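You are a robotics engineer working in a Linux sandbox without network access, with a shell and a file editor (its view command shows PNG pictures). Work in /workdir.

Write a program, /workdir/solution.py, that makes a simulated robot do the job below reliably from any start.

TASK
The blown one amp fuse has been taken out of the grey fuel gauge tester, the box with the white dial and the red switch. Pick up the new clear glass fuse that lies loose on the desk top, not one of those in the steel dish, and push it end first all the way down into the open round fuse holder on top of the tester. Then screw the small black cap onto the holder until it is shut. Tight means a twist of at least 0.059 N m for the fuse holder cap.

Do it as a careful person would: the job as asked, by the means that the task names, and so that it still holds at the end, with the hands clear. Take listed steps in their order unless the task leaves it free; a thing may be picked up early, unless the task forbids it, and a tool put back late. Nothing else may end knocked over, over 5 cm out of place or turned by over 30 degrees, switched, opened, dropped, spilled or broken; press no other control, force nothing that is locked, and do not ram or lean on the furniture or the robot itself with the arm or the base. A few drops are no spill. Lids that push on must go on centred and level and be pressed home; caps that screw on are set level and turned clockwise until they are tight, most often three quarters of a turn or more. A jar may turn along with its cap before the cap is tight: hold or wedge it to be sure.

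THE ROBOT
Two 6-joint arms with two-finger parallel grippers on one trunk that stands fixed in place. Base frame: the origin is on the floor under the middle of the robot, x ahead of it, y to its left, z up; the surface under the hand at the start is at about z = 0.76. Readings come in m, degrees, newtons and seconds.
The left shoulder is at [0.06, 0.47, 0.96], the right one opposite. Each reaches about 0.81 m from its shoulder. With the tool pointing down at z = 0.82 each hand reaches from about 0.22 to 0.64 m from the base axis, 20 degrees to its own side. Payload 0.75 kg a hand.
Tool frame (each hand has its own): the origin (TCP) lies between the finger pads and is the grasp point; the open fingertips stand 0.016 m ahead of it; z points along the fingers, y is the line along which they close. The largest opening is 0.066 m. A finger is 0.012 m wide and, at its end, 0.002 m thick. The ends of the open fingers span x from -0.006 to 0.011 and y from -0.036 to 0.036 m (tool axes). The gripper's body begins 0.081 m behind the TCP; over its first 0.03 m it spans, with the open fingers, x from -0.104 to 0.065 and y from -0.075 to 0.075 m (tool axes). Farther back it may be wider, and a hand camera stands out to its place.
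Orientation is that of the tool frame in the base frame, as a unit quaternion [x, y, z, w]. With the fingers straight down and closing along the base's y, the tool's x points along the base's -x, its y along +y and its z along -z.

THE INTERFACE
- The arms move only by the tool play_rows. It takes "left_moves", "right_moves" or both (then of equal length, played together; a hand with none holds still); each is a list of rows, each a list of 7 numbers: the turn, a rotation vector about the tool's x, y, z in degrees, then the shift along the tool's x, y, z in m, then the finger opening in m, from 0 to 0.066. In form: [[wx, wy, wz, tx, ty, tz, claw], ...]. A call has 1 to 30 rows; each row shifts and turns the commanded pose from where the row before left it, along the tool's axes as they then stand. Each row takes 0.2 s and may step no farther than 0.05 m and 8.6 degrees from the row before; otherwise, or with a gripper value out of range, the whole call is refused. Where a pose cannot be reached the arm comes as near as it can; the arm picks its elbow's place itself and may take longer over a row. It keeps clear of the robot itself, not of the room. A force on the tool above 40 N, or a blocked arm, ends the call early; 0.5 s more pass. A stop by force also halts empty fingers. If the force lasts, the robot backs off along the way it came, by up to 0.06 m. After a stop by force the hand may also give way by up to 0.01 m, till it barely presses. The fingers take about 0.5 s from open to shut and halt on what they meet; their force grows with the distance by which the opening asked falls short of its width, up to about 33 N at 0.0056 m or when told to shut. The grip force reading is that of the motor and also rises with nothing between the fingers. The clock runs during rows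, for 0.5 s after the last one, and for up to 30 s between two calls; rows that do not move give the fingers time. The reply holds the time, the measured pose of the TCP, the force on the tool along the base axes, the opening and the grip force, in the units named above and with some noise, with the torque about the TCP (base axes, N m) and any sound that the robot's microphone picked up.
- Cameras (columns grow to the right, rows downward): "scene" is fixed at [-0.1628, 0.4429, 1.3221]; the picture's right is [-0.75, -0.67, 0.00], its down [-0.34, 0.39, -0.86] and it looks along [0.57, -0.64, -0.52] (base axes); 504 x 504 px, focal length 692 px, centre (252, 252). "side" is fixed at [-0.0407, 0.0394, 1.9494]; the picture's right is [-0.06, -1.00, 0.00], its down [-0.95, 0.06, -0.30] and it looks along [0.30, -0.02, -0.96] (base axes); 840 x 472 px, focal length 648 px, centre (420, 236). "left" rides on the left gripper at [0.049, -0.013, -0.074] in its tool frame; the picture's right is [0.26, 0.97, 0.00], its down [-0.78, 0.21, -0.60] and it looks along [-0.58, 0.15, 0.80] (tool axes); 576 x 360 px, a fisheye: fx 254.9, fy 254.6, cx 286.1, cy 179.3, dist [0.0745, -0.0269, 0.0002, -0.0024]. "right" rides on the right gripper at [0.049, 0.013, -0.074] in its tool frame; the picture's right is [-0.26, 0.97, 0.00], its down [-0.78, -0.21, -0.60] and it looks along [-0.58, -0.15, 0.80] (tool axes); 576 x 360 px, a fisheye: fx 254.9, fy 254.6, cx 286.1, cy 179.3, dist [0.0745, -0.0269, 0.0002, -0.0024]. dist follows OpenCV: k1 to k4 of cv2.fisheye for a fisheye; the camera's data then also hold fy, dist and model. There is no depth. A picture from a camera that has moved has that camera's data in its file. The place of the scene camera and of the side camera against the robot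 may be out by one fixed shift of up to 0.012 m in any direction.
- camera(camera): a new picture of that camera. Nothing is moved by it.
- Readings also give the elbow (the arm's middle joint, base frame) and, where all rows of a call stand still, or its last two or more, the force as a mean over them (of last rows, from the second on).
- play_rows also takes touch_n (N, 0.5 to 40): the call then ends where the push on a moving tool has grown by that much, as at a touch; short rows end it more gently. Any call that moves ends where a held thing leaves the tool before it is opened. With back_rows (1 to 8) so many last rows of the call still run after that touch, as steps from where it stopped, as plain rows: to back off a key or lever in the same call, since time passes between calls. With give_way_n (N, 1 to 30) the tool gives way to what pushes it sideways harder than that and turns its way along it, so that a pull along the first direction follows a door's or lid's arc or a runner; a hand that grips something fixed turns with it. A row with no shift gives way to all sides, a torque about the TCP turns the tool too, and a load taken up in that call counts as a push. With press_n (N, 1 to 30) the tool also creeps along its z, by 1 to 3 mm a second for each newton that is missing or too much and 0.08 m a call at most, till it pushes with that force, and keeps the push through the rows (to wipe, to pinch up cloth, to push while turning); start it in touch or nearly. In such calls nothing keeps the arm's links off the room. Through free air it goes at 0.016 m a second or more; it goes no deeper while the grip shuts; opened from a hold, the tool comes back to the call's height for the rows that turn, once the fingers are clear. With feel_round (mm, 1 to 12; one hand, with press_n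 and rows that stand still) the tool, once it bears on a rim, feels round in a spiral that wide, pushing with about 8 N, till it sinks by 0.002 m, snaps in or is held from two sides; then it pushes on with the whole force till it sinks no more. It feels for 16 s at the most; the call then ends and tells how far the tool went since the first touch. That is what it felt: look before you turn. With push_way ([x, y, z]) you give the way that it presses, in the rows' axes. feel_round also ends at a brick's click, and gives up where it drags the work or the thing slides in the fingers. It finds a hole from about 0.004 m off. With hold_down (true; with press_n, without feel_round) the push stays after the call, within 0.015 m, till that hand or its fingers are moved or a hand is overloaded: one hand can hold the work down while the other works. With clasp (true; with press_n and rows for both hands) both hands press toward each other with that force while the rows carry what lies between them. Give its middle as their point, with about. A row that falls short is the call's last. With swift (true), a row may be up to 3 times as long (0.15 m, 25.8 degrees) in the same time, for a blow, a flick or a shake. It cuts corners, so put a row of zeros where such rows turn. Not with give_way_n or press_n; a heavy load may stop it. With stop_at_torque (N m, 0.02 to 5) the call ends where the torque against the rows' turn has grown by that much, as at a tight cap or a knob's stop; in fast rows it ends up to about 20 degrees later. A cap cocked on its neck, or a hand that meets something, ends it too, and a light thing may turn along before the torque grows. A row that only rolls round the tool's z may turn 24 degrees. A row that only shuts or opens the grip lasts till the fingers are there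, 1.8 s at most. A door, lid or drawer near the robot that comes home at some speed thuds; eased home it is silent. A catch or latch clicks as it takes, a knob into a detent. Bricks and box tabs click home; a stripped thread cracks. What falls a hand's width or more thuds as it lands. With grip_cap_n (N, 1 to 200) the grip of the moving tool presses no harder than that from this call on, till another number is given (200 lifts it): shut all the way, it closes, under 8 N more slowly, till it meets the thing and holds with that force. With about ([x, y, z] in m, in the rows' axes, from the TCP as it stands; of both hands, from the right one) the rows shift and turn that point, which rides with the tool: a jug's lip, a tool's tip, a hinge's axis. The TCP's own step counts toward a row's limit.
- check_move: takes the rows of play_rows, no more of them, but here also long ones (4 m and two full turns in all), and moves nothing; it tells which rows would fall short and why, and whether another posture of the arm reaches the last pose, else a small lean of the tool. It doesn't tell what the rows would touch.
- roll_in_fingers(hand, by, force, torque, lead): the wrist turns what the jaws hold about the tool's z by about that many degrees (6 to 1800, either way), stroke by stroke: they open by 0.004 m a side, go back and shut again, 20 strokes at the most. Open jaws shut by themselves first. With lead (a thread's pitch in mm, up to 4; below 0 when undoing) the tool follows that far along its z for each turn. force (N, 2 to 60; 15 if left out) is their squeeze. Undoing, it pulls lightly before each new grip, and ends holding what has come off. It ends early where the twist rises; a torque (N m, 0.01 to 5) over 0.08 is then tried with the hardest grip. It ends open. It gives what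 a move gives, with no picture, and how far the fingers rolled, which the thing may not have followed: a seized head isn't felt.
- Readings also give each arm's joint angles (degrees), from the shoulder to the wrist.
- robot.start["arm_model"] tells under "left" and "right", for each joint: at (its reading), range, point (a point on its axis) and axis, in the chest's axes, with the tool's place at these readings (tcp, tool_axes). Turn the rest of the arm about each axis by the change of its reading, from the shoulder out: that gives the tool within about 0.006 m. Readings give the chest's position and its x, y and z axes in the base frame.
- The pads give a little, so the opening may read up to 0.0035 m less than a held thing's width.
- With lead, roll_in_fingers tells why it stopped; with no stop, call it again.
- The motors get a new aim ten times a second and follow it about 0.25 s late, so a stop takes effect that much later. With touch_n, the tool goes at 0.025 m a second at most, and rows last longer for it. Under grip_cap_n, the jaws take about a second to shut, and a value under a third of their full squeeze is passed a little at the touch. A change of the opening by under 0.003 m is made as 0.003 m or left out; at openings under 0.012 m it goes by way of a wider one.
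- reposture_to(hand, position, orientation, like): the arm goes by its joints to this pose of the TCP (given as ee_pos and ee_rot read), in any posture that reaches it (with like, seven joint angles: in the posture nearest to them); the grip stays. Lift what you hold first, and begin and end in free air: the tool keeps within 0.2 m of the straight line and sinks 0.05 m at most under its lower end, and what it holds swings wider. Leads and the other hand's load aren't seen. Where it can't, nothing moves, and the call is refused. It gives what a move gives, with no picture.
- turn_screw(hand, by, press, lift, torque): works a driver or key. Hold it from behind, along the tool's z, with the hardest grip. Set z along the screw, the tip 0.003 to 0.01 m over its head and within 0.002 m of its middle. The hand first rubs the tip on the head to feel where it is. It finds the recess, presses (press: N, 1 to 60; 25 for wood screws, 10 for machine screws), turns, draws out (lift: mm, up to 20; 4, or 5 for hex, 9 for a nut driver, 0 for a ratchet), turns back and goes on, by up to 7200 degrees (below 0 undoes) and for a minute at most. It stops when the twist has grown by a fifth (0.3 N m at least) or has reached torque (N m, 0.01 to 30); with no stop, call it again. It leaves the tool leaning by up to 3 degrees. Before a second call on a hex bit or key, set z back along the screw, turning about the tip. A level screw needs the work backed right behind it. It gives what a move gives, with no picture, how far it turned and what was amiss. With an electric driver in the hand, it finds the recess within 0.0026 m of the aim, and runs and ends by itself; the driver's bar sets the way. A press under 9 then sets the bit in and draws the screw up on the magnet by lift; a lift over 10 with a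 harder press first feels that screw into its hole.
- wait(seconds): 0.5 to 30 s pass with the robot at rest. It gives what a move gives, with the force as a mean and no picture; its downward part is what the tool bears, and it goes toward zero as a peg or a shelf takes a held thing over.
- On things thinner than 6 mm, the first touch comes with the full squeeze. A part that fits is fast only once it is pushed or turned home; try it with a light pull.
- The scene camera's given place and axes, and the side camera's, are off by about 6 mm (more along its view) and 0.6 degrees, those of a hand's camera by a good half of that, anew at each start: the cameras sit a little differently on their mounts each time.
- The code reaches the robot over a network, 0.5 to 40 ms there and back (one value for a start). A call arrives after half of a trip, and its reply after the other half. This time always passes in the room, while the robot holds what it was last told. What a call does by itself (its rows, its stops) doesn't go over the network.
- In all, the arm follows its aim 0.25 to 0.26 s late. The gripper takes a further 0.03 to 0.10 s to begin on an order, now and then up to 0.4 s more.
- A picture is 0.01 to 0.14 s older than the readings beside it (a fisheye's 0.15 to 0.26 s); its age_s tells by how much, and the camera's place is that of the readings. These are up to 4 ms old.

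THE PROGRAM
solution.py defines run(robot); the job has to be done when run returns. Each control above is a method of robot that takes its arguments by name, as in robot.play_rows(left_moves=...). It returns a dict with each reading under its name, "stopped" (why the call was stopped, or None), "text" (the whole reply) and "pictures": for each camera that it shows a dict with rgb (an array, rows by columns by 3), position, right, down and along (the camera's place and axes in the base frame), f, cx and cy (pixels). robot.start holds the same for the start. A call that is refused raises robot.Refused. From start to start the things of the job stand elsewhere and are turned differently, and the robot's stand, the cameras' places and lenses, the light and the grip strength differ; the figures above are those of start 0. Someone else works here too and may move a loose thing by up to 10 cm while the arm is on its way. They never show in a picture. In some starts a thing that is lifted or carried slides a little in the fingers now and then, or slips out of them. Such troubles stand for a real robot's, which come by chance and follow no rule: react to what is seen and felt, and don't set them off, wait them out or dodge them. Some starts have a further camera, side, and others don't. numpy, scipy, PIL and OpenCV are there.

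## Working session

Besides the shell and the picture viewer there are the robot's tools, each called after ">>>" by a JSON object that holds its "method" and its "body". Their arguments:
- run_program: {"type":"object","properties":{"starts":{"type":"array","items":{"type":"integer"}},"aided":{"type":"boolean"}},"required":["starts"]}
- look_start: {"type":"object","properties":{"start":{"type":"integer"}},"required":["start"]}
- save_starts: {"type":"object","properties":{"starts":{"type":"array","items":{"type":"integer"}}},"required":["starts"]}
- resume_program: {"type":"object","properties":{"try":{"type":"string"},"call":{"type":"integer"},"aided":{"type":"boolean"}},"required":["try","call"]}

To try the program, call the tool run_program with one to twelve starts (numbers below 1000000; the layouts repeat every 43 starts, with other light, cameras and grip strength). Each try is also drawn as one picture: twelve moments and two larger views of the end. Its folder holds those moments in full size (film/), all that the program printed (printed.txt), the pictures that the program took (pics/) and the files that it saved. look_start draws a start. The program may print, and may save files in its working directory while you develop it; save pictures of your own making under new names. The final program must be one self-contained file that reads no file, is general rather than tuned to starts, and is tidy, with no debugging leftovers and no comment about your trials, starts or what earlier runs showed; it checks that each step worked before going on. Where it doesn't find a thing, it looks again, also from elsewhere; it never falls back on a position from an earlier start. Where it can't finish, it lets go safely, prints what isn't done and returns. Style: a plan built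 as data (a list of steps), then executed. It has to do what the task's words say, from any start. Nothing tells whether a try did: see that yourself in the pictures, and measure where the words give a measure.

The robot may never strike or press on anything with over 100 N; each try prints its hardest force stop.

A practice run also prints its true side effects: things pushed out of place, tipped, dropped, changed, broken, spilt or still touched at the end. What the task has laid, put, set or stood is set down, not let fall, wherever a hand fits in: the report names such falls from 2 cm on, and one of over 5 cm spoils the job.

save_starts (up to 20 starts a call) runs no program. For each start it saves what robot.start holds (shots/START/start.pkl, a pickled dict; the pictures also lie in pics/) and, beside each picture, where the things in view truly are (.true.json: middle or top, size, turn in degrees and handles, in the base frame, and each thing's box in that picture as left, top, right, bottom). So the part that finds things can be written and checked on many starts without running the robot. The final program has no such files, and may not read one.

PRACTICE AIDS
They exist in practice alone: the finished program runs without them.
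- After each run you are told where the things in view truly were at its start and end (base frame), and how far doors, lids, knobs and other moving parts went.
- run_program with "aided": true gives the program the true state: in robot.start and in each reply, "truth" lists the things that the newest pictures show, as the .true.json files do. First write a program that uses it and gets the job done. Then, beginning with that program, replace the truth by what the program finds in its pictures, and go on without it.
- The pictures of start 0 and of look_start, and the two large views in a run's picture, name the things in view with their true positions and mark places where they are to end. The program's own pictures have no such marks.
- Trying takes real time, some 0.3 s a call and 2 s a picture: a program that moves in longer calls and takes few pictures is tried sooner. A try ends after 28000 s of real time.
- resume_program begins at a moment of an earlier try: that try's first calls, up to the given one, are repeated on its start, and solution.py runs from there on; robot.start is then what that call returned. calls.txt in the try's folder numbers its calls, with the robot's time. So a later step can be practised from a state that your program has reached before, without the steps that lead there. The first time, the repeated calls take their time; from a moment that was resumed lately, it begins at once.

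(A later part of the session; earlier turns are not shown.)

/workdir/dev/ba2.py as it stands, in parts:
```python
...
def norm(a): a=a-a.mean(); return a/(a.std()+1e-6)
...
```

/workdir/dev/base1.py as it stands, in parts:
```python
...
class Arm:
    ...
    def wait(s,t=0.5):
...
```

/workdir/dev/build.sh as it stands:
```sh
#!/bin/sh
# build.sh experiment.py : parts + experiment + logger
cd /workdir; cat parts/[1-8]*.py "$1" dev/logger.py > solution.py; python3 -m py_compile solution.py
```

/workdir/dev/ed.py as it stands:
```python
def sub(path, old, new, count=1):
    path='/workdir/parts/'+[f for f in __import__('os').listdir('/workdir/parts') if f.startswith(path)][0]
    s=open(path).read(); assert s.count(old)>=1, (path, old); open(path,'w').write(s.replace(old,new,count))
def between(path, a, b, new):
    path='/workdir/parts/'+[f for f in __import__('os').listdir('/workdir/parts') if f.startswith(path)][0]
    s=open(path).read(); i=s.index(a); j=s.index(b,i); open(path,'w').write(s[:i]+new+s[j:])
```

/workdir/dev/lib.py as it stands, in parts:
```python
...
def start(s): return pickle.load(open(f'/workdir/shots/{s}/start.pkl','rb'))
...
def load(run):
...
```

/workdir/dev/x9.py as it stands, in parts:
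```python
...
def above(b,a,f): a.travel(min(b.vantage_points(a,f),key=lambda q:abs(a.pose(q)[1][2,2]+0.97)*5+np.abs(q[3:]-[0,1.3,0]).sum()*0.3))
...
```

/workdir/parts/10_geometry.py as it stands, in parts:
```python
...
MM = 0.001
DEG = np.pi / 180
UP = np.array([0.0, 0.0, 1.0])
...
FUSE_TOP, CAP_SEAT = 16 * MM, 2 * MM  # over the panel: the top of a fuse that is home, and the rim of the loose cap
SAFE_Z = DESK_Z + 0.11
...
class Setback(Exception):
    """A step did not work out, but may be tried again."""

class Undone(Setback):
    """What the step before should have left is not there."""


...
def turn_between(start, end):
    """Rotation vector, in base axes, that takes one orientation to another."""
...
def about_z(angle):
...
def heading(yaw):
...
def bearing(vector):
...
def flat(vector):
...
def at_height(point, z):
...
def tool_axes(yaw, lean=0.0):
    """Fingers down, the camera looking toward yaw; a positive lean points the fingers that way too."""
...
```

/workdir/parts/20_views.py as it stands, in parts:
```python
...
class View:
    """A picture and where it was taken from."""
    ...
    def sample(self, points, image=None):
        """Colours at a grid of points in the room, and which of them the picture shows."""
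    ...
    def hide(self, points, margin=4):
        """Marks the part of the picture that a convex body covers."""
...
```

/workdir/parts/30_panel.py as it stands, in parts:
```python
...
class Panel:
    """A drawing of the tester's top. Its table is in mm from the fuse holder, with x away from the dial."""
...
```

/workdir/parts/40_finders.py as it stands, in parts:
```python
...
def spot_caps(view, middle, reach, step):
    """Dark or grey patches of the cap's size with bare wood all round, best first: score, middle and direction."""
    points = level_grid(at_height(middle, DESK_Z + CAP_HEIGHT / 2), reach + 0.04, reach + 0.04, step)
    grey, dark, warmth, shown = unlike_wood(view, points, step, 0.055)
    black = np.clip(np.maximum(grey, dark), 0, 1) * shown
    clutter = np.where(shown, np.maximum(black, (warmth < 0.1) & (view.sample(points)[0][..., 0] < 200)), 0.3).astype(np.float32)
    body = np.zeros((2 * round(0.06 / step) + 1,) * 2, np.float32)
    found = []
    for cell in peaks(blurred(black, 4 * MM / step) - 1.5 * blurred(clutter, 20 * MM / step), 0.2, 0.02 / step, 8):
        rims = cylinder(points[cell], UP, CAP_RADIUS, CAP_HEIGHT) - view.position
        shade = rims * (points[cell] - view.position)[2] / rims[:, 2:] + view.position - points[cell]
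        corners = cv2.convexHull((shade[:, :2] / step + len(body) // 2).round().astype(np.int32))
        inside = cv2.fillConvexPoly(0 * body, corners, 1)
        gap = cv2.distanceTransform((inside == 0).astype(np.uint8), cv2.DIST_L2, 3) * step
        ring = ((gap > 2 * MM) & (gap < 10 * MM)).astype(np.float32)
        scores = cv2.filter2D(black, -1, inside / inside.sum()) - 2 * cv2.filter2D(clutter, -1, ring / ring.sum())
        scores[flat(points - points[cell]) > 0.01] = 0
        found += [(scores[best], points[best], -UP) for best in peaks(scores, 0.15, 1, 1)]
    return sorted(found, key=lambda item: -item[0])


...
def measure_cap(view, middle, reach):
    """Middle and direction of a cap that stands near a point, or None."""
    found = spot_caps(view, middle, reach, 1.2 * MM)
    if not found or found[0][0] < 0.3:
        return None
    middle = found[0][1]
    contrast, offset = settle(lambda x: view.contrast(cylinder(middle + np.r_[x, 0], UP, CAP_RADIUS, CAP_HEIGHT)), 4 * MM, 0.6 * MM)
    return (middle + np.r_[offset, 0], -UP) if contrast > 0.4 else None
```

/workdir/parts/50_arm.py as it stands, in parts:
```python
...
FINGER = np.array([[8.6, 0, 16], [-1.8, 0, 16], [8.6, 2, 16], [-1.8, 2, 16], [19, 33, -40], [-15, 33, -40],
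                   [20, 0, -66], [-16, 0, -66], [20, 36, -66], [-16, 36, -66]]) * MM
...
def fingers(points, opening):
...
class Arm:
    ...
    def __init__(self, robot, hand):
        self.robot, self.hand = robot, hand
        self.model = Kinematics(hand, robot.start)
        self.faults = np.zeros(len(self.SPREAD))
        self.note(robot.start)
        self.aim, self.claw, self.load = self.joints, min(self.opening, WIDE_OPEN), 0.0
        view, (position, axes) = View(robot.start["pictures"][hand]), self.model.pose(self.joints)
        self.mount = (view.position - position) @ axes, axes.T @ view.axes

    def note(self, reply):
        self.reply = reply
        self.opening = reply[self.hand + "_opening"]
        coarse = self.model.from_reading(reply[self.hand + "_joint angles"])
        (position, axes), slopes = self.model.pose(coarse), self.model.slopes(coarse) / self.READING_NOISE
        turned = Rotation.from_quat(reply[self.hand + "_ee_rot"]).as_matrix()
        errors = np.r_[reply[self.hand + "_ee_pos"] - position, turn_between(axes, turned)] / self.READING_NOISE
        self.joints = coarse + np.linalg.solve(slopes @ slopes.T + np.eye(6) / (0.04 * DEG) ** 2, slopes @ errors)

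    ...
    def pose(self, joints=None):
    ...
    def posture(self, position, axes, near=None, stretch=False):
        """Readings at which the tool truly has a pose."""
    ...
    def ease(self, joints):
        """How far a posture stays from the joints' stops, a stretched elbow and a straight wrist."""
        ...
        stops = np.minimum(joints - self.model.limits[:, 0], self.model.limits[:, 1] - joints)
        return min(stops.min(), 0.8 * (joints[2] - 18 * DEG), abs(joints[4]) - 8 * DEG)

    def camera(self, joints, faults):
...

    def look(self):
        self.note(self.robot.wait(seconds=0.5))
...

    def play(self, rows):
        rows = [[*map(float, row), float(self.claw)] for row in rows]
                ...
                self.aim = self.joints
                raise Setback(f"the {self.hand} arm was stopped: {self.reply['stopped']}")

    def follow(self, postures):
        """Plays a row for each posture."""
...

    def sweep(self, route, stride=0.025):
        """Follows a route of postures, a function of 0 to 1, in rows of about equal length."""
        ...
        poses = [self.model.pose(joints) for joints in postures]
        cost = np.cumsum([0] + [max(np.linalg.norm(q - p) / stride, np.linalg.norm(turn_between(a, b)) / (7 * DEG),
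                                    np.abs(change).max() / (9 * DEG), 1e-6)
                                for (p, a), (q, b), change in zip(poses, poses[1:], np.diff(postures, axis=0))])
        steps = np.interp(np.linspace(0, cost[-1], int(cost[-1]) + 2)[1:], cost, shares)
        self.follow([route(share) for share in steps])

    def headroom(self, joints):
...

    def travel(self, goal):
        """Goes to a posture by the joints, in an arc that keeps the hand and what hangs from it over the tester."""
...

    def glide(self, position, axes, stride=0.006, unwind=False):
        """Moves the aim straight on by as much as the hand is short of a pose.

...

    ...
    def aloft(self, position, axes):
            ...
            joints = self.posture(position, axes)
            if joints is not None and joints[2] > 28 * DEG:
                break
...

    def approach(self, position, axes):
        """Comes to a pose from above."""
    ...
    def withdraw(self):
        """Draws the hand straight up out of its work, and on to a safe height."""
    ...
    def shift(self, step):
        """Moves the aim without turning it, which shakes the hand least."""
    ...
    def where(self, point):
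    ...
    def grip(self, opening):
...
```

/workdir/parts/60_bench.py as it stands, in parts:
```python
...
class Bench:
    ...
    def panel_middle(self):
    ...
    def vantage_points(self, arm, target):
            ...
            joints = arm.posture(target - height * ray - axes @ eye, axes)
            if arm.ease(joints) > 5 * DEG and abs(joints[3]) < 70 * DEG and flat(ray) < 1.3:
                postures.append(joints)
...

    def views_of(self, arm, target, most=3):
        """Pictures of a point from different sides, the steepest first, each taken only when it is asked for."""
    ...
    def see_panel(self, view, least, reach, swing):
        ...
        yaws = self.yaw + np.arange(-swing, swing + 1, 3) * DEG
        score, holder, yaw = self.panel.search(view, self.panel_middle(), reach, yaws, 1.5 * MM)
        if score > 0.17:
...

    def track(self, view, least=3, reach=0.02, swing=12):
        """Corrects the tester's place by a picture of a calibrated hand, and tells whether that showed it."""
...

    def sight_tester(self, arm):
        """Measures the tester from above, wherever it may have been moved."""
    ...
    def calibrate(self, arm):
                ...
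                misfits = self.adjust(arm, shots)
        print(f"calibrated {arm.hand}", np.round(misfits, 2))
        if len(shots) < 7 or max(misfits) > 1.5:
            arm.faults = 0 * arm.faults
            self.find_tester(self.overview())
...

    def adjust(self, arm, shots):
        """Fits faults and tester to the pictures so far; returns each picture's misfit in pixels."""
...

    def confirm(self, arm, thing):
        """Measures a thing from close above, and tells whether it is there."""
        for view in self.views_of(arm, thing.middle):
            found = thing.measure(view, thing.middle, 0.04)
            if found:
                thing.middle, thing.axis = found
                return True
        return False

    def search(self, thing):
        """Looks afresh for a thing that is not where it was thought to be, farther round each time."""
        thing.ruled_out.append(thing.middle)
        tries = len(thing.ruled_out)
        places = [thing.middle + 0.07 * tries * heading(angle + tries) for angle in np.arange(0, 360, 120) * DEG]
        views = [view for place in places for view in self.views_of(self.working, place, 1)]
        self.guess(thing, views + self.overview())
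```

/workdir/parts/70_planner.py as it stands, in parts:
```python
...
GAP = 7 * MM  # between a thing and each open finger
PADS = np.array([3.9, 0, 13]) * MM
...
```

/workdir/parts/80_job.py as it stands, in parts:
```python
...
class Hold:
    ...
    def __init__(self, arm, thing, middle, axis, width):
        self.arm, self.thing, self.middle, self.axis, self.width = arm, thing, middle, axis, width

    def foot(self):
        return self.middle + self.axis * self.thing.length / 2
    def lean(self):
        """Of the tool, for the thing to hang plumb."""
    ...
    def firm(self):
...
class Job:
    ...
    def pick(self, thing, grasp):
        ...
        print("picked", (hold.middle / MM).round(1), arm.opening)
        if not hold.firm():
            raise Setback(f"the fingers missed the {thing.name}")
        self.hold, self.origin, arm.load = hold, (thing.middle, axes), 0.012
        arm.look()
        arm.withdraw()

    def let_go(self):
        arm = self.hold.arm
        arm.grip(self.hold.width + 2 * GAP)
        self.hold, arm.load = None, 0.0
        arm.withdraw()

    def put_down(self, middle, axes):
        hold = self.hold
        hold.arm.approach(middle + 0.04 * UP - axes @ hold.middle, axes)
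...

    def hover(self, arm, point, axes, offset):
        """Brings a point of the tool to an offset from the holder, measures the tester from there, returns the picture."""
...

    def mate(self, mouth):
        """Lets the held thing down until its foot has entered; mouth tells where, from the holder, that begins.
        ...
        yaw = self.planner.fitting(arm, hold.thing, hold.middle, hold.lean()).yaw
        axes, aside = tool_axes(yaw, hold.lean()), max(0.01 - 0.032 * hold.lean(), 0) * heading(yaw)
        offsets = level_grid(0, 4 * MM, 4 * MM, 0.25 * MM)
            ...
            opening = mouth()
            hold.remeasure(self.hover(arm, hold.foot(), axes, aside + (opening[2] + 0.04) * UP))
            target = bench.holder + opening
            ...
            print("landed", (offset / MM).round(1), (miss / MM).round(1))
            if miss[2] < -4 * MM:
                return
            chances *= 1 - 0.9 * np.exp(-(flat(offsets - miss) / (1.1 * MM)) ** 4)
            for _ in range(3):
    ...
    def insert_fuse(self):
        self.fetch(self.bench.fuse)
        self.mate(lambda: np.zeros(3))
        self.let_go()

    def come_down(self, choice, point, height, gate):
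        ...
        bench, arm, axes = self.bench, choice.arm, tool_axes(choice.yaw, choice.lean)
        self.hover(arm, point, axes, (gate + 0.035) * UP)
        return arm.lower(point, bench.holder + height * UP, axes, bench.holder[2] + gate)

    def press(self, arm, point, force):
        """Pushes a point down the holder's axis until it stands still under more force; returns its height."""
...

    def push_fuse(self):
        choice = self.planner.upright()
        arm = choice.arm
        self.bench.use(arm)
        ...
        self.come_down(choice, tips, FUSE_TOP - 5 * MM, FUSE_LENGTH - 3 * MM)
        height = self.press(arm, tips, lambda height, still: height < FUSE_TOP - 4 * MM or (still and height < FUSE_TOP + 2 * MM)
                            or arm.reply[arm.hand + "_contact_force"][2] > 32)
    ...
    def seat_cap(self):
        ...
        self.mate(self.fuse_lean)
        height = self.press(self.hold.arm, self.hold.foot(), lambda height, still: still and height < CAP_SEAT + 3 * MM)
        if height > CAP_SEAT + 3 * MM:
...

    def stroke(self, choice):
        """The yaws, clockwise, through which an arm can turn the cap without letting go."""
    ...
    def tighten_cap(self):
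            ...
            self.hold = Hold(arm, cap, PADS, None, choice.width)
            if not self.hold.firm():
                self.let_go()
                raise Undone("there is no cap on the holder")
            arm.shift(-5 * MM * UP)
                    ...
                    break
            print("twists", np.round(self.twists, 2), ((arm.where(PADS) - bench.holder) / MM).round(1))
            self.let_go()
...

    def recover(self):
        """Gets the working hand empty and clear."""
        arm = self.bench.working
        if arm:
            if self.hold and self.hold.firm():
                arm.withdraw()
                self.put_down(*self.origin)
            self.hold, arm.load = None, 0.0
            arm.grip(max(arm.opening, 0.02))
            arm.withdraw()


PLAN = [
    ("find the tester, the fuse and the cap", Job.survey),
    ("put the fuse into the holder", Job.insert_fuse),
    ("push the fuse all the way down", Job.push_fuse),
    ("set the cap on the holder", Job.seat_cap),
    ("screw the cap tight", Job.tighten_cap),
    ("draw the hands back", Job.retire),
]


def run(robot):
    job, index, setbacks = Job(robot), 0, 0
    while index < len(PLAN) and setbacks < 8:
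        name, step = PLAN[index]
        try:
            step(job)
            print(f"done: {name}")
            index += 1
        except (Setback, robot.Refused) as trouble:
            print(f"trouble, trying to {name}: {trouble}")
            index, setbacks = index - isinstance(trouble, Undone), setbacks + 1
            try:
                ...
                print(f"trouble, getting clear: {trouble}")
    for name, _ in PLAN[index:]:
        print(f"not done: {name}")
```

View /workdir/view/a.png

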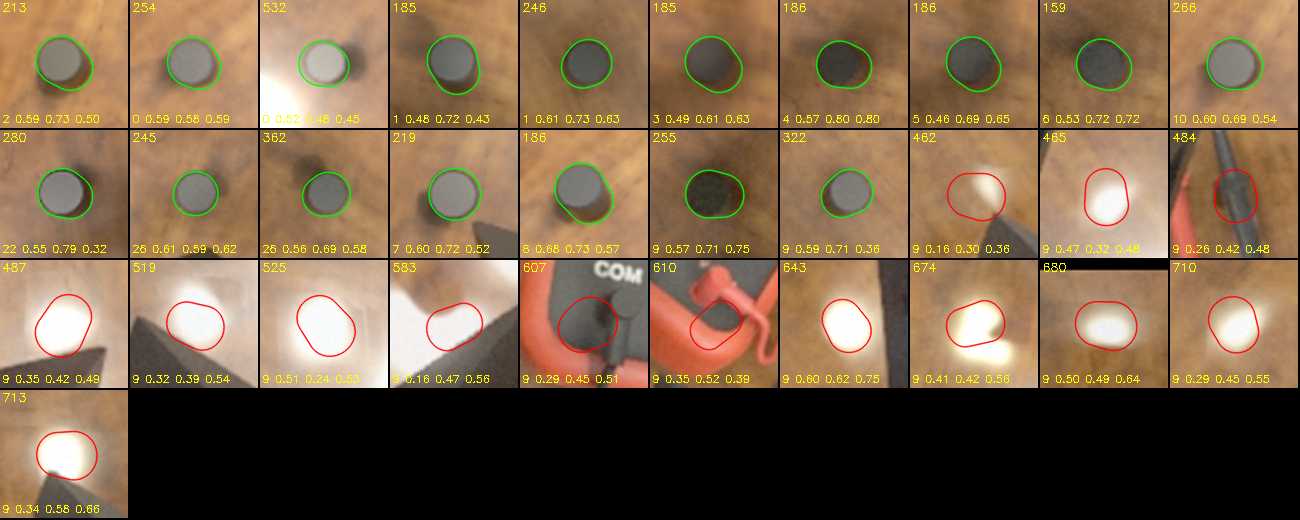

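```bash
cd /workdir && python3 - <<'EOF'
import pickle,glob
for r in ('023_start22','023_start7','023_start8'):
    D=pickle.load(open(f'runs/{r}/log.pkl','rb')); print(r,[e['n'] for e in D['log'] if e['call']=='camera' and e['who'][1]=='hover' and 'seat_cap' in e['who']])
EOF
python3 dev/tr.py 023_start22 right 287 311 "[12.3,0,19]" | cut -c1-150 | sed 's/follow.//'; python3 dev/tr.py 023_start7 right 300 320 "[10,0,20.5]" | cut -c1-150| sed 's/follow.//'
```

```text
023_start22 [318, 348]
023_start7 [257, 264, 293, 300, 325, 332]
023_start8 [219, 248]
287 shift/lower 1 at [ 36.3 -93.7 -16.3] aim [-0.3 -3.9 -8.3] dq [-0.2  0.5  0.5  0.1 -0.3 -0.4] F [1.9, 3.0, 5.9] o 30.9 
288 shift/lower 1 at [ 37.  -93.7 -19.9] aim [-0.6 -4.2 -8.8] dq [-0.2  0.6  0.5  0.  -0.3 -0.4] F [2.9, 4.1, 5.7] o 30.9 
289 shift/lower 1 at [ 36.7 -94.5 -24.9] aim [-0.3 -3.6 -7.4] dq [-0.2  0.5  0.4 -0.  -0.3 -0.3] F [0.6, 0.9, 5.3] o 30.9 
290 shift/lower 1 at [ 36.8 -94.6 -28. ] aim [-0.3 -3.4 -7.4] dq [-0.2  0.5  0.4 -0.  -0.3 -0.4] F [-0.4, 1.5, 5.2] o 30.9 
291 shift/lower 1 at [ 36.9 -94.8 -30.5] aim [-0.4 -3.  -7.5] dq [-0.1  0.6  0.3 -0.1 -0.3 -0.3] F [1.1, 1.0, 5.6] o 30.9 
292 shift/lower 1 at [ 36.6 -95.1 -34.5] aim [-0.  -2.5 -5.7] dq [-0.1  0.4  0.3 -0.  -0.3 -0.3] F [-5.8, -6.3, 4.5] o 30.9 
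293 shift/lower 1 at [ 35.7 -95.9 -38.1] aim [ 0.8 -1.3 -3.8] dq [-0.1  0.3  0.1  0.  -0.5 -0.3] F [-16.3, -13.9, 3.4] o 30.9 
294 shift/lower 1 at [ 35.7 -96.  -40.2] aim [ 1.3 -0.6 -3.1] dq [-0.1  0.4 -0.   0.  -0.5 -0.3] F [-16.2, -14.0, 3.2] o 30.9 
295 shift/lower 1 at [ 36.  -96.1 -42.7] aim [ 1.3  0.2 -2.1] dq [-0.   0.3 -0.1 -0.  -0.5 -0.2] F [-15.0, -13.8, 4.3] o 30.9 
296 shift/lower 1 at [ 37.2 -94.6 -43. ] aim [ 0.5 -0.5 -3.1] dq [-0.   0.3  0.1 -0.1 -0.5 -0.2] F [-14.9, -14.5, 4.3] o 30.9 
297 shift/lower 1 at [ 37.3 -94.5 -43.4] aim [ 0.3 -0.4 -4.2] dq [ 0.   0.4  0.2 -0.  -0.7 -0.2] F [-9.7, -9.6, 5.2] o 30.9 
298 shift/lower 1 at [ 37.4 -94.4 -44.3] aim [-0.  -0.4 -4.6] dq [ 0.   0.4  0.2  0.  -0.7 -0.2] F [-8.7, -8.1, 4.7] o 30.9 
299 shift/lower 1 at [ 37.9 -94.1 -45.1] aim [-0.7 -0.6 -5.2] dq [ 0.   0.4  0.3 -0.  -0.6 -0.2] F [-2.3, -2.4, 4.4] o 30.9 
300 shift/lower 1 at [ 38.4 -93.7 -45. ] aim [-1.6 -1.  -6.8] dq [ 0.1  0.5  0.4  0.  -0.6 -0.3] F [-1.8, -3.1, 4.9] o 30.9 
301 shift/lower 1 at [ 38.8 -93.1 -44.8] aim [-2.5 -1.8 -8.4] dq [ 0.1  0.6  0.5 -0.  -0.6 -0.2] F [3.1, 2.2, 5.6] o 30.9 
302 shift/lower 1 at [ 38.6 -92.9 -45.7] aim [-3.  -2.4 -8.9] dq [ 0.1  0.5  0.7 -0.  -0.6 -0.2] F [5.4, 4.3, 5.6] o 30.9 
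303 shift/lower 1 at [ 38.3 -93.2 -46.7] aim [-3.3 -2.5 -9.3] dq [ 0.1  0.5  0.9  0.  -0.8 -0.3] F [5.1, 5.2, 5.6] o 30.9 
304 shift/lower 1 at [ 38.  -93.8 -48.7] aim [-3.4 -2.3 -8.7] dq [ 0.1  0.4  0.8  0.  -0.7 -0.2] F [5.1, 4.3, 5.3] o 30.9 
305 grip/pick/fetch 2 at [ 38.2 -93.6 -49.5] aim [-3.5 -2.4 -7.9] dq [ 0.1  0.4  0.7 -0.1 -0.4 -0.2] F [8.1, 5.8, 6.2] o 15.8 
306 pick/fetch/seat_cap 0 at [ 38.2 -93.5 -49.5] aim [-3.6 -2.5 -7.9] dq [ 0.1  0.4  0.7 -0.1 -0.3 -0.2] F [6.1, 5.3, 6.5] o 15.8 
308 glide/lift 3 at [ 36.9 -93.7 -43.5] aim [ 2.3  1.9 19.4] dq [-0.  -2.1  0.6  0.  -0.1 -0.4] F [15.3, 12.5, -8.0] o 15.8 
309 glide/lift 3 at [ 36.4 -93.9 -33.7] aim [ 2.5  1.9 19.6] dq [-0.  -2.1  0.5 -0.  -0.2 -0.2] F [12.7, 12.1, -8.2] o 15.8 
310 glide/lift 3 at [ 36.  -93.5 -22.8] aim [ 2.7  1.3 18.6] dq [-0.  -1.9  0.4 -0.3 -0.1  0.1] F [13.7, 13.4, -8.3] o 15.8 
311 glide/withdraw 7 at [ 32.7 -96.5  61.9] aim [ 4.   2.3 24.7] dq [ 0.  -1.8 -0.9 -0.6  0.4  0.6] F [-3.0, -2.0, -9.1] o 15.8 
301 glide/mate 1 at [ 0.2 -1.1 50.7] aim [-1.9  1.7 22.9] dq [ 0.1 -2.7  1.2  0.4 -0.8 -0.2] F [16.1, 22.2, -1.7] o 14.9 
302 glide/lower 4 at [-1.8 -2.4 31.2] aim [-3.5 -0.7 -4.4] dq [ 0.2 -0.   0.8  0.2 -0.4 -0.2] F [3.0, 4.5, 6.3] o 14.9 
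303 shift/lower 1 at [-2.4 -3.1 27.4] aim [-2.5  0.4 -2.5] dq [ 0.2 -0.1  0.6  0.2 -0.6 -0.3] F [-3.5, -3.9, 3.7] o 14.9 
304 shift/lower 1 at [-2.5 -3.3 23.9] aim [-1.8  1.3 -0.4] dq [ 0.2 -0.1  0.3  0.3 -0.4 -0.3] F [-9.2, -11.4, 2.1] o 14.9 
305 shift/lower 1 at [-2.9 -3.9 20.2] aim [-0.8  2.6  1.8] dq [ 0.2 -0.1 -0.1  0.2 -0.4 -0.3] F [-12.1, -17.7, 2.1] o 14.9 
306 shift/lower 1 at [-1.5 -1.7 20.1] aim [-1.2  1.6  0.5] dq [ 0.1 -0.   0.1  0.2 -0.3 -0.3] F [-11.0, -15.5, 0.9] o 14.9 
307 shift/lower 1 at [-1.4 -1.8 19. ] aim [-1.   1.9  0.3] dq [ 0.1  0.   0.   0.3 -0.4 -0.2] F [-10.4, -12.5, 3.8] o 14.9 
308 shift/lower 1 at [-0.9 -1.3 16.8] aim [-1.2  1.6  1. ] dq [ 0.1 -0.2  0.3  0.3 -0.5 -0.2] F [-14.7, -18.3, 1.1] o 14.9 
309 shift/lower 1 at [-0.5 -0.7 17.1] aim [-1.6  1.1 -0.7] dq [ 0.1 -0.1  0.4  0.3 -0.5 -0.3] F [-7.5, -8.9, 3.6] o 14.9 
310 shift/lower 1 at [-0.1 -0.3 17.3] aim [-1.9  0.7 -2.2] dq [ 0.1  0.   0.5  0.3 -0.5 -0.3] F [-3.4, -5.2, 3.8] o 14.9 
311 shift/lower 1 at [-0.1  0.  16.3] aim [-2.   0.4 -2.7] dq [ 0.1  0.   0.5  0.3 -0.5 -0.3] F [-4.7, -4.6, 4.4] o 14.9 
312 shift/lower 1 at [ 0.7  0.7 16.1] aim [-2.8 -0.6 -3.9] dq [ 0.1  0.   0.7  0.3 -0.4 -0.3] F [-1.7, -2.1, 4.2] o 14.9 
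313 shift/lower 1 at [ 0.5  0.6 14.8] aim [-2.7 -0.5 -4. ] dq [ 0.1 -0.   0.8  0.3 -0.6 -0.3] F [-5.9, -8.3, 4.2] o 14.9 
314 shift/lower 1 at [ 0.5  0.8 14.9] aim [-3.1 -1.2 -5.5] dq [ 0.1 -0.1  1.2  0.3 -0.9 -0.3] F [-0.4, 0.2, 4.6] o 14.9 
315 shift/lower 1 at [ 1.1  1.5 15.1] aim [-3.6 -1.8 -7.1] dq [ 0.1  0.1  1.1  0.4 -0.6 -0.3] F [4.1, 5.7, 7.5] o 14.9 
316 glide/lift 3 at [-0.4 -0.9 14.7] aim [-0.2  3.2 22.7] dq [ 0.2 -2.4  0.8  0.1 -0.6 -0.2] F [3.2, 4.9, -5.6] o 14.9 
317 glide/lift 3 at [-0.9 -2.3 17.8] aim [ 0.1  4.2 27.5] dq [ 0.1 -2.7  0.4  0.4 -0.3 -0.2] F [1.0, 1.4, -8.4] o 14.9 
318 glide/lift 3 at [-1.5 -3.2 24.1] aim [ 0.4  4.9 29.3] dq [ 0.1 -2.6  0.1  0.4 -0.1 -0.2] F [-0.4, -0.8, -8.1] o 14.9 
319 sweep/travel 19 at [-13.7 -13.5  72.5] aim [-3.1  1.3 -0.2] dq [ 0.4 -0.5  1.  -0.2 -0.6 -0.2] F [-14.4, -27.3, -3.5] o 14.9 
320 views_of/fuse_lean/mate 0 at [-13.4 -13.4  72.6] aim [-3.4  1.3 -0.3] dq [ 0.4 -0.5  1.1 -0.1 -0.7  0.1] F [-12.5, -25.6, -2.5] o 14.9 
```

```bash
cd /workdir && python3 - <<'EOF'
exec(open('/workdir/dev/ed.py').read())
sub('10','''class Undone(Setback):''','''class Stopped(Setback):
    """The robot has ended a move early."""


class Undone(Setback):''')
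# ---- arm
sub('50','''        view, (position, axes) = View(robot.start["pictures"][hand]), self.model.pose(self.joints)''','''        view, (position, axes) = View(robot.start["pictures"][hand]), self.model.pose(self.joints)''')
sub('50','''        self.opening = reply[self.hand + "_opening"]
''','''        self.opening, self.push = reply[self.hand + "_opening"], reply[self.hand + "_contact_force"][2]
''')
sub('50','0.8 * (joints[2] - 18 * DEG)','joints[2] - 26 * DEG')
between('50','    def look(self):','    def play(','''    def view(self, picture, joints, opening):
        """A picture of the hand's camera, placed at a posture and with the fingers marked."""
        view = View(picture)
        view.position, view.axes = self.camera(joints, self.faults)
        position, axes = self.pose(joints)
        for finger in fingers(FINGER, opening):
            view.hide(finger @ axes.T + position, 2)
        return view

    def look(self):
        self.note(self.robot.wait(seconds=0.5))
        return self.view(self.robot.camera(camera=self.hand)["pictures"][self.hand], self.joints, self.opening)

    def would_see(self, joints, points):
        return self.view(self.robot.start["pictures"][self.hand], joints, self.claw).sample(points)[1]

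''')
sub('50','''                raise Setback(f"the {self.hand} arm was stopped: {self.reply['stopped']}")''','''                raise Stopped(f"the {self.hand} arm was stopped: {self.reply['stopped']}")''')
between('50','    def travel(self, goal):','    def glide(','''    def arc(self, start, goal):
        """A route by the joints that keeps the hand, and what hangs from it, over the tester."""
        least = min(self.headroom(start), self.headroom(goal), SAFE_Z + self.load) - 2 * MM
        for rise in np.arange(0, 40, 2) * DEG:
            def route(share):
                return start + (goal - start) * share - [0, rise * 4 * share * (1 - share), 0, 0, 0, 0]
            if all(self.headroom(route(share)) > least for share in np.linspace(0.05, 0.95, 19)):
                break
        return route

    def travel(self, goal):
        """Goes to a posture. Friction alone can trip the force stop of an outstretched arm; it then goes on slowly."""
        try:
            self.sweep(self.arc(self.aim, goal), 1.0)
        except Stopped:
            if self.joints[2] > 65 * DEG or "force" not in self.reply["stopped"]:
                raise
            self.sweep(self.arc(self.aim, goal), 0.5)

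''')
sub('50','def sweep(self, route, stride=0.025):','def sweep(self, route, pace):')
sub('50','np.linalg.norm(q - p) / stride, np.linalg.norm(turn_between(a, b)) / (7 * DEG),','np.linalg.norm(q - p) / 0.025, np.linalg.norm(turn_between(a, b)) / (7 * DEG),')
sub('50','int(cost[-1]) + 2','int(cost[-1] / pace) + 2')
sub('50','joints[2] > 28 * DEG','joints[2] > 36 * DEG')
# ---- bench
sub('60','if arm.ease(joints) > 5 * DEG and abs(joints[3])','if arm.ease(joints) > 5 * DEG and joints[2] > 42 * DEG and abs(joints[3])')
between('60','        score, holder, yaw = self.panel.search(view, self.panel_middle()','    def track(','''        guesses = [(self.holder, self.yaw), self.panel.search(view, self.panel_middle(), reach, yaws, 1.5 * MM)[1:]]
        points, pixels = max((self.panel.follow(view, holder, yaw, 0.01)[2:] for holder, yaw in guesses if yaw is not None),
                             key=lambda found: len(found[0]))
        return (points, pixels) if len(points) >= least else None

''')
between('60','''        print(f"calibrated {arm.hand}"''','''            arm.faults = 0 * arm.faults''','''        while len(shots) >= 7 and max(misfits) > 1:
            shots.pop(np.argmax(misfits))
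            misfits = self.adjust(arm, shots)
        print(f"calibrated {arm.hand}", len(shots), np.round(max(misfits, default=0), 2))
        if len(shots) < 7:
''')
between('60','    def confirm(','    def search(','''    def confirm(self, arm, thing):
        """Measures a thing from close above. It is there if two pictures agree, which they do not on a gleam."""
        sightings = []
        for view in self.views_of(arm, thing.middle, 4):
            found = thing.measure(view, thing.middle, 0.045)
            if found:
                for middle, axis in sightings:
                    if flat(middle - found[0]) < 4 * MM and abs(axis @ found[1]) > 0.97:
                        print("seen", ((middle - found[0]) / MM).round(1))
                        thing.middle, thing.axis = middle, axis
                        return True
                sightings.append(found)
        return False

''')
sub('40','if not found or found[0][0] < 0.3:','if not found or found[0][0] < 0.36:')
sub('40','''    black = np.clip(np.maximum(grey, dark), 0, 1) * shown
    clutter = np.where(shown, np.maximum(black, (warmth < 0.1) & (view.sample(points)[0][..., 0] < 200)), 0.3).astype(np.float32)
''','''    colours = view.sample(points)[0]
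    black = np.clip(np.maximum(grey, dark), 0, 1) * shown * (colours.min(-1) < 225)
    clutter = np.where(shown, np.maximum(black, (warmth < 0.1) & (colours[..., 0] < 200)), 0.3).astype(np.float32)
''')
# ---- job
sub('80','''self.width = arm, thing, middle, axis, width
''','''self.width = arm, thing, middle, axis, width
        self.entered = False
''')
between('80','    def hover(','    def mate(','''    def lookout(self, arm, position, axes):
        """A position near a given one from which the hand's camera sees enough of the panel's marks."""
        bench, corners = self.bench, np.array(list(product((1, -1), (1, -1), (0,))))
        marks = (Panel.MARKS[:, None, :3] + corners * Panel.MARKS[:, None, [3, 4, 4]]) @ about_z(bench.yaw).T + bench.holder

        def worth(step):
            joints = arm.posture(position + step, axes)
            if arm.ease(joints) < 10 * DEG:
                return -flat(step)
            return min(arm.would_see(joints, marks).all(1).sum(), 5) - flat(step) / 0.03

        return position + max((share * heading(bearing(axes[:, 1]) - np.pi / 2) for share in np.arange(-3, 6) * 0.012), key=worth)

    def hover(self, arm, point, axes, height):
        """Brings a point of the tool to a height near the holder, measures the tester from there, returns the picture."""
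        bench = self.bench
        for last in (False, True):
            position = self.lookout(arm, bench.holder + height * UP - axes @ point, axes)
            if flat(position - arm.pose()[0]) < 0.07 and np.linalg.norm(turn_between(axes, arm.pose()[1])) < 5 * DEG:
                arm.glide(at_height(arm.pose()[0], position[2]), axes, 0.015)
                arm.glide(position, axes, 0.015)
            else:
                arm.approach(position, axes)
            view = arm.look()
            if bench.track(view) or last:
                return view
            print("not tracked")
            arm.withdraw()
            bench.sight_tester(arm)

''')
sub('80','axes, aside = tool_axes(yaw, hold.lean()), max(0.01 - 0.032 * hold.lean(), 0) * heading(yaw)','axes = tool_axes(yaw, hold.lean())')
sub('80','aside + (opening[2] + 0.04) * UP))','opening[2] + 0.04))')
sub('80','''            if miss[2] < -4 * MM:
                return
''','''            hold.entered = miss[2] < -4 * MM
            if hold.entered:
                return
''')
sub('80','''        self.mate(lambda: np.zeros(3))
        self.let_go()
''','''        self.mate(lambda: np.zeros(3))
''')
sub('80','self.hover(arm, point, axes, (gate + 0.035) * UP)','''self.hover(arm, point, axes, gate + 0.04)
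        arm.glide(bench.holder + (gate + 0.035) * UP - axes @ point, axes, 0.015)''')
between('80','    def press(','    def push_fuse(','''    def press(self, arm, point, home, force, most):
        """Pushes a point down the holder's axis until it stands at its home height, and returns its height."""
        heights = []
        while len(heights) < 30:
            now = arm.where(point) - self.bench.holder
            heights.append(now[2])
            at_home = len(heights) > 2 and heights[-3] - now[2] < 0.5 * MM and now[2] < home + 2 * MM
            if arm.push > (force if at_home else most) or now[2] < home - 4 * MM:
                break
            try:
                arm.shift(at_height(-0.25 * now * (arm.push < 12), -2 * MM))
            except Stopped:
                break
        print("press", (np.array(heights) / MM).round(1)[[0, -1]], len(heights), arm.push)
        return heights[-1]

''')
sub('80','''    def push_fuse(self):
''','''    def push_fuse(self):
        self.let_go()
''')
between('80','        height = self.press(arm, tips','        arm.withdraw()','''        height = self.press(arm, tips, FUSE_TOP, 18, 36)
''')
between('80','''        height = self.press(self.hold.arm''','    def stroke(','''
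    def lower_cap(self):
        if self.hold:
            self.press(self.hold.arm, self.hold.foot(), CAP_SEAT, 11, 20)
        self.let_go()

''')
between('80','    def let_go(self):','    def put_down(','''    def let_go(self):
        hold, self.hold = self.hold, None
        if hold:
            hold.arm.load = 0.0
            hold.arm.grip(hold.width + 2 * GAP)
        self.bench.working.withdraw()

''')
sub('80','''            if not self.hold.firm():
                self.let_go()
''','''            self.hold.entered = True
            if not self.hold.firm():
''')
between('80','    def recover(self):','def run(robot):','''    def recover(self):
        """Gets the working hand empty and clear. What has entered the holder stays there."""
        if self.hold and self.hold.firm() and not self.hold.entered:
            self.hold.arm.withdraw()
            self.put_down(*self.origin)
        elif self.bench.working:
            self.let_go()


# what is to be done, by which method, and the step to go back to where it finds the earlier work undone
PLAN = [
    ("find the tester, the fuse and the cap", Job.survey, 0),
    ("put the fuse into the holder", Job.insert_fuse, 1),
    ("push the fuse all the way down", Job.push_fuse, 1),
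    ("put the cap over the fuse", Job.seat_cap, 3),
    ("set the cap on the holder", Job.lower_cap, 3),
    ("screw the cap tight", Job.tighten_cap, 3),
    ("draw the hands back", Job.retire, 3),
]


''')
sub('80','name, step = PLAN[index]','name, step, back = PLAN[index]')
sub('80','index, setbacks = index - isinstance(trouble, Undone), setbacks + 1','index, setbacks = back if isinstance(trouble, Undone) else index, setbacks + 1')
sub('80','for name, _ in PLAN[index:]','for name, *_ in PLAN[index:]')
sub('80','''        if not hold.firm():
            raise Setback(f"the fingers missed the {thing.name}")
        self.hold, self.origin, arm.load = hold, (thing.middle, axes), 0.012
''','''        self.hold, self.origin, arm.load = hold, (thing.middle, axes), 0.012
        if not hold.firm():
            raise Setback(f"the fingers missed the {thing.name}")
''')
sub('80','''print("twists", np.round(self.twists, 2), ((arm.where(PADS) - bench.holder) / MM).round(1))''','''print("twists", len(self.twists), np.median(self.twists).round(2), np.round(self.twists[-7:], 2), ((arm.where(PADS) - bench.holder) / MM).round(1))''')
sub('80','''            print(f"done: {name}")
''','')
EOF
dev/build.sh /dev/null; python3 dev/y5.py $(seq 0 2 29) > /tmp/a.txt & python3 dev/y5.py $(seq 1 2 29) > /tmp/b.txt; wait; sort -n /tmp/a.txt /tmp/b.txt | sed 's/yaw *[-0-9]*//g; s/  */ /g'
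```

```text
 0 | fuse r m1.00 lean 0 -> (0.26,-0.11) l m0.75 lean 45 4s | cap r m0.88 lean 15 0s | up l m1.00 lean0 stroke330
 1 | fuse r m0.66 lean 45 0s | cap r m0.88 lean 15 -> (0.30,-0.03) l m0.89 lean 15 2s | up l m1.00 lean0 stroke325
 2 | fuse r m0.87 lean 45 0s | cap r m0.89 lean 15 0s | up l m1.00 lean0 stroke330
 3 | fuse r m0.87 lean 45 0s | cap r m0.72 lean 30 0s | up l m1.00 lean0 stroke325
 4 | fuse r m0.70 lean 45 0s | cap r m0.89 lean 15 0s | up l m1.00 lean0 stroke325
 5 | fuse r m0.78 lean 45 0s | cap r m0.72 lean 30 0s | up l m0.83 lean0 stroke330
 6 | fuse r m0.57 lean 45 4s | cap r m0.97 lean 0 0s | up l m1.00 lean0 stroke330
 7 | fuse r m0.80 lean 45 0s | cap r m0.72 lean 30 0s | up l m0.82 lean0 stroke330
 8 | fuse r m1.00 lean 0 -> (0.34,-0.07) l m0.77 lean 45 2s | cap r m0.88 lean 15 0s | up l m1.00 lean0 stroke330
 9 | fuse r m1.00 lean 0 -> (0.32,-0.03) l m0.86 lean 45 2s | cap r m0.89 lean 15 -> (0.32,-0.03) l m0.83 lean 15 3s | up l m1.00 lean0 stroke325
10 | fuse r m0.87 lean 15 -> (0.44,-0.09) r m0.73 lean 45 2s | cap r m0.54 lean 30 2s | up l m1.00 lean0 stroke330
11 | fuse r m1.00 lean 0 -> (0.38,-0.13) r m0.88 lean 45 0s | cap r m0.89 lean 15 0s | up l m1.00 lean0 stroke325
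12 | fuse r m0.81 lean 45 0s | cap r m0.72 lean 30 0s | up l m0.99 lean0 stroke330
13 | fuse r m0.85 lean 45 0s | cap r m0.83 lean 15 0s | up l m1.00 lean0 stroke330
14 | fuse r m0.58 lean 45 3s | cap r m0.88 lean 15 -> (0.28,-0.05) l m0.84 lean 15 2s | up l m1.00 lean0 stroke325
15 | fuse r m0.80 lean 45 0s | cap r m0.88 lean 15 0s | up l m0.99 lean0 stroke325
16 | fuse r m0.87 lean 45 0s | cap r m0.89 lean 15 0s | up r m0.31 lean12 stroke145
17 | fuse r m0.87 lean 45 0s | cap r m0.89 lean 15 0s | up l m1.00 lean0 stroke325
18 | fuse r m0.85 lean 45 0s | cap r m0.83 lean 15 0s | up l m1.00 lean0 stroke325
19 | fuse r m0.85 lean 45 0s | cap r m0.72 lean 30 0s | up l m1.00 lean0 stroke330
20 | fuse r m0.73 lean 45 0s | cap r m0.87 lean 15 0s | up l m1.00 lean0 stroke325
21 | fuse r m0.61 lean 15 -> (0.36,-0.01) l m0.88 lean 45 0s | cap r m0.64 lean 30 -> (0.38,0.01) l m0.89 lean 15 0s | up l m1.00 lean0 stroke330
22 | fuse r m0.61 lean 15 -> (0.32,-0.01) l m0.88 lean 45 0s | cap r m0.64 lean 30 2s | up l m0.74 lean0 stroke325
23 | fuse r m1.00 lean 0 -> (0.32,-0.03) l m0.86 lean 45 1s | cap r m0.89 lean 15 -> (0.34,-0.01) l m0.89 lean 15 2s | up l m1.00 lean0 stroke330
24 | fuse r m0.86 lean 45 0s | cap r m0.72 lean 30 0s | up l m1.00 lean0 stroke325
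25 | fuse r m0.87 lean 45 0s | cap r m0.72 lean 30 0s | up l m1.00 lean0 stroke325
26 | fuse l m1.00 lean 0 -> (0.36,0.23) l m0.93 lean 45 0s | cap l m1.00 lean 0 0s | up l m1.00 lean0 stroke325
27 | fuse r m1.00 lean 0 -> (0.32,-0.03) l m0.86 lean 45 0s | cap r m0.88 lean 15 -> (0.36,-0.01) l m0.88 lean 15 1s | up l m1.00 lean0 stroke330
28 | fuse r m1.00 lean 0 -> (0.28,-0.07) l m0.87 lean 45 2s | cap r m1.00 lean 0 -> (0.32,-0.03) l m0.89 lean 15 4s | up l m1.00 lean0 stroke325
29 | fuse r m0.73 lean 45 0s | cap r m0.73 lean 30 0s | up l m0.77 lean0 stroke325
```

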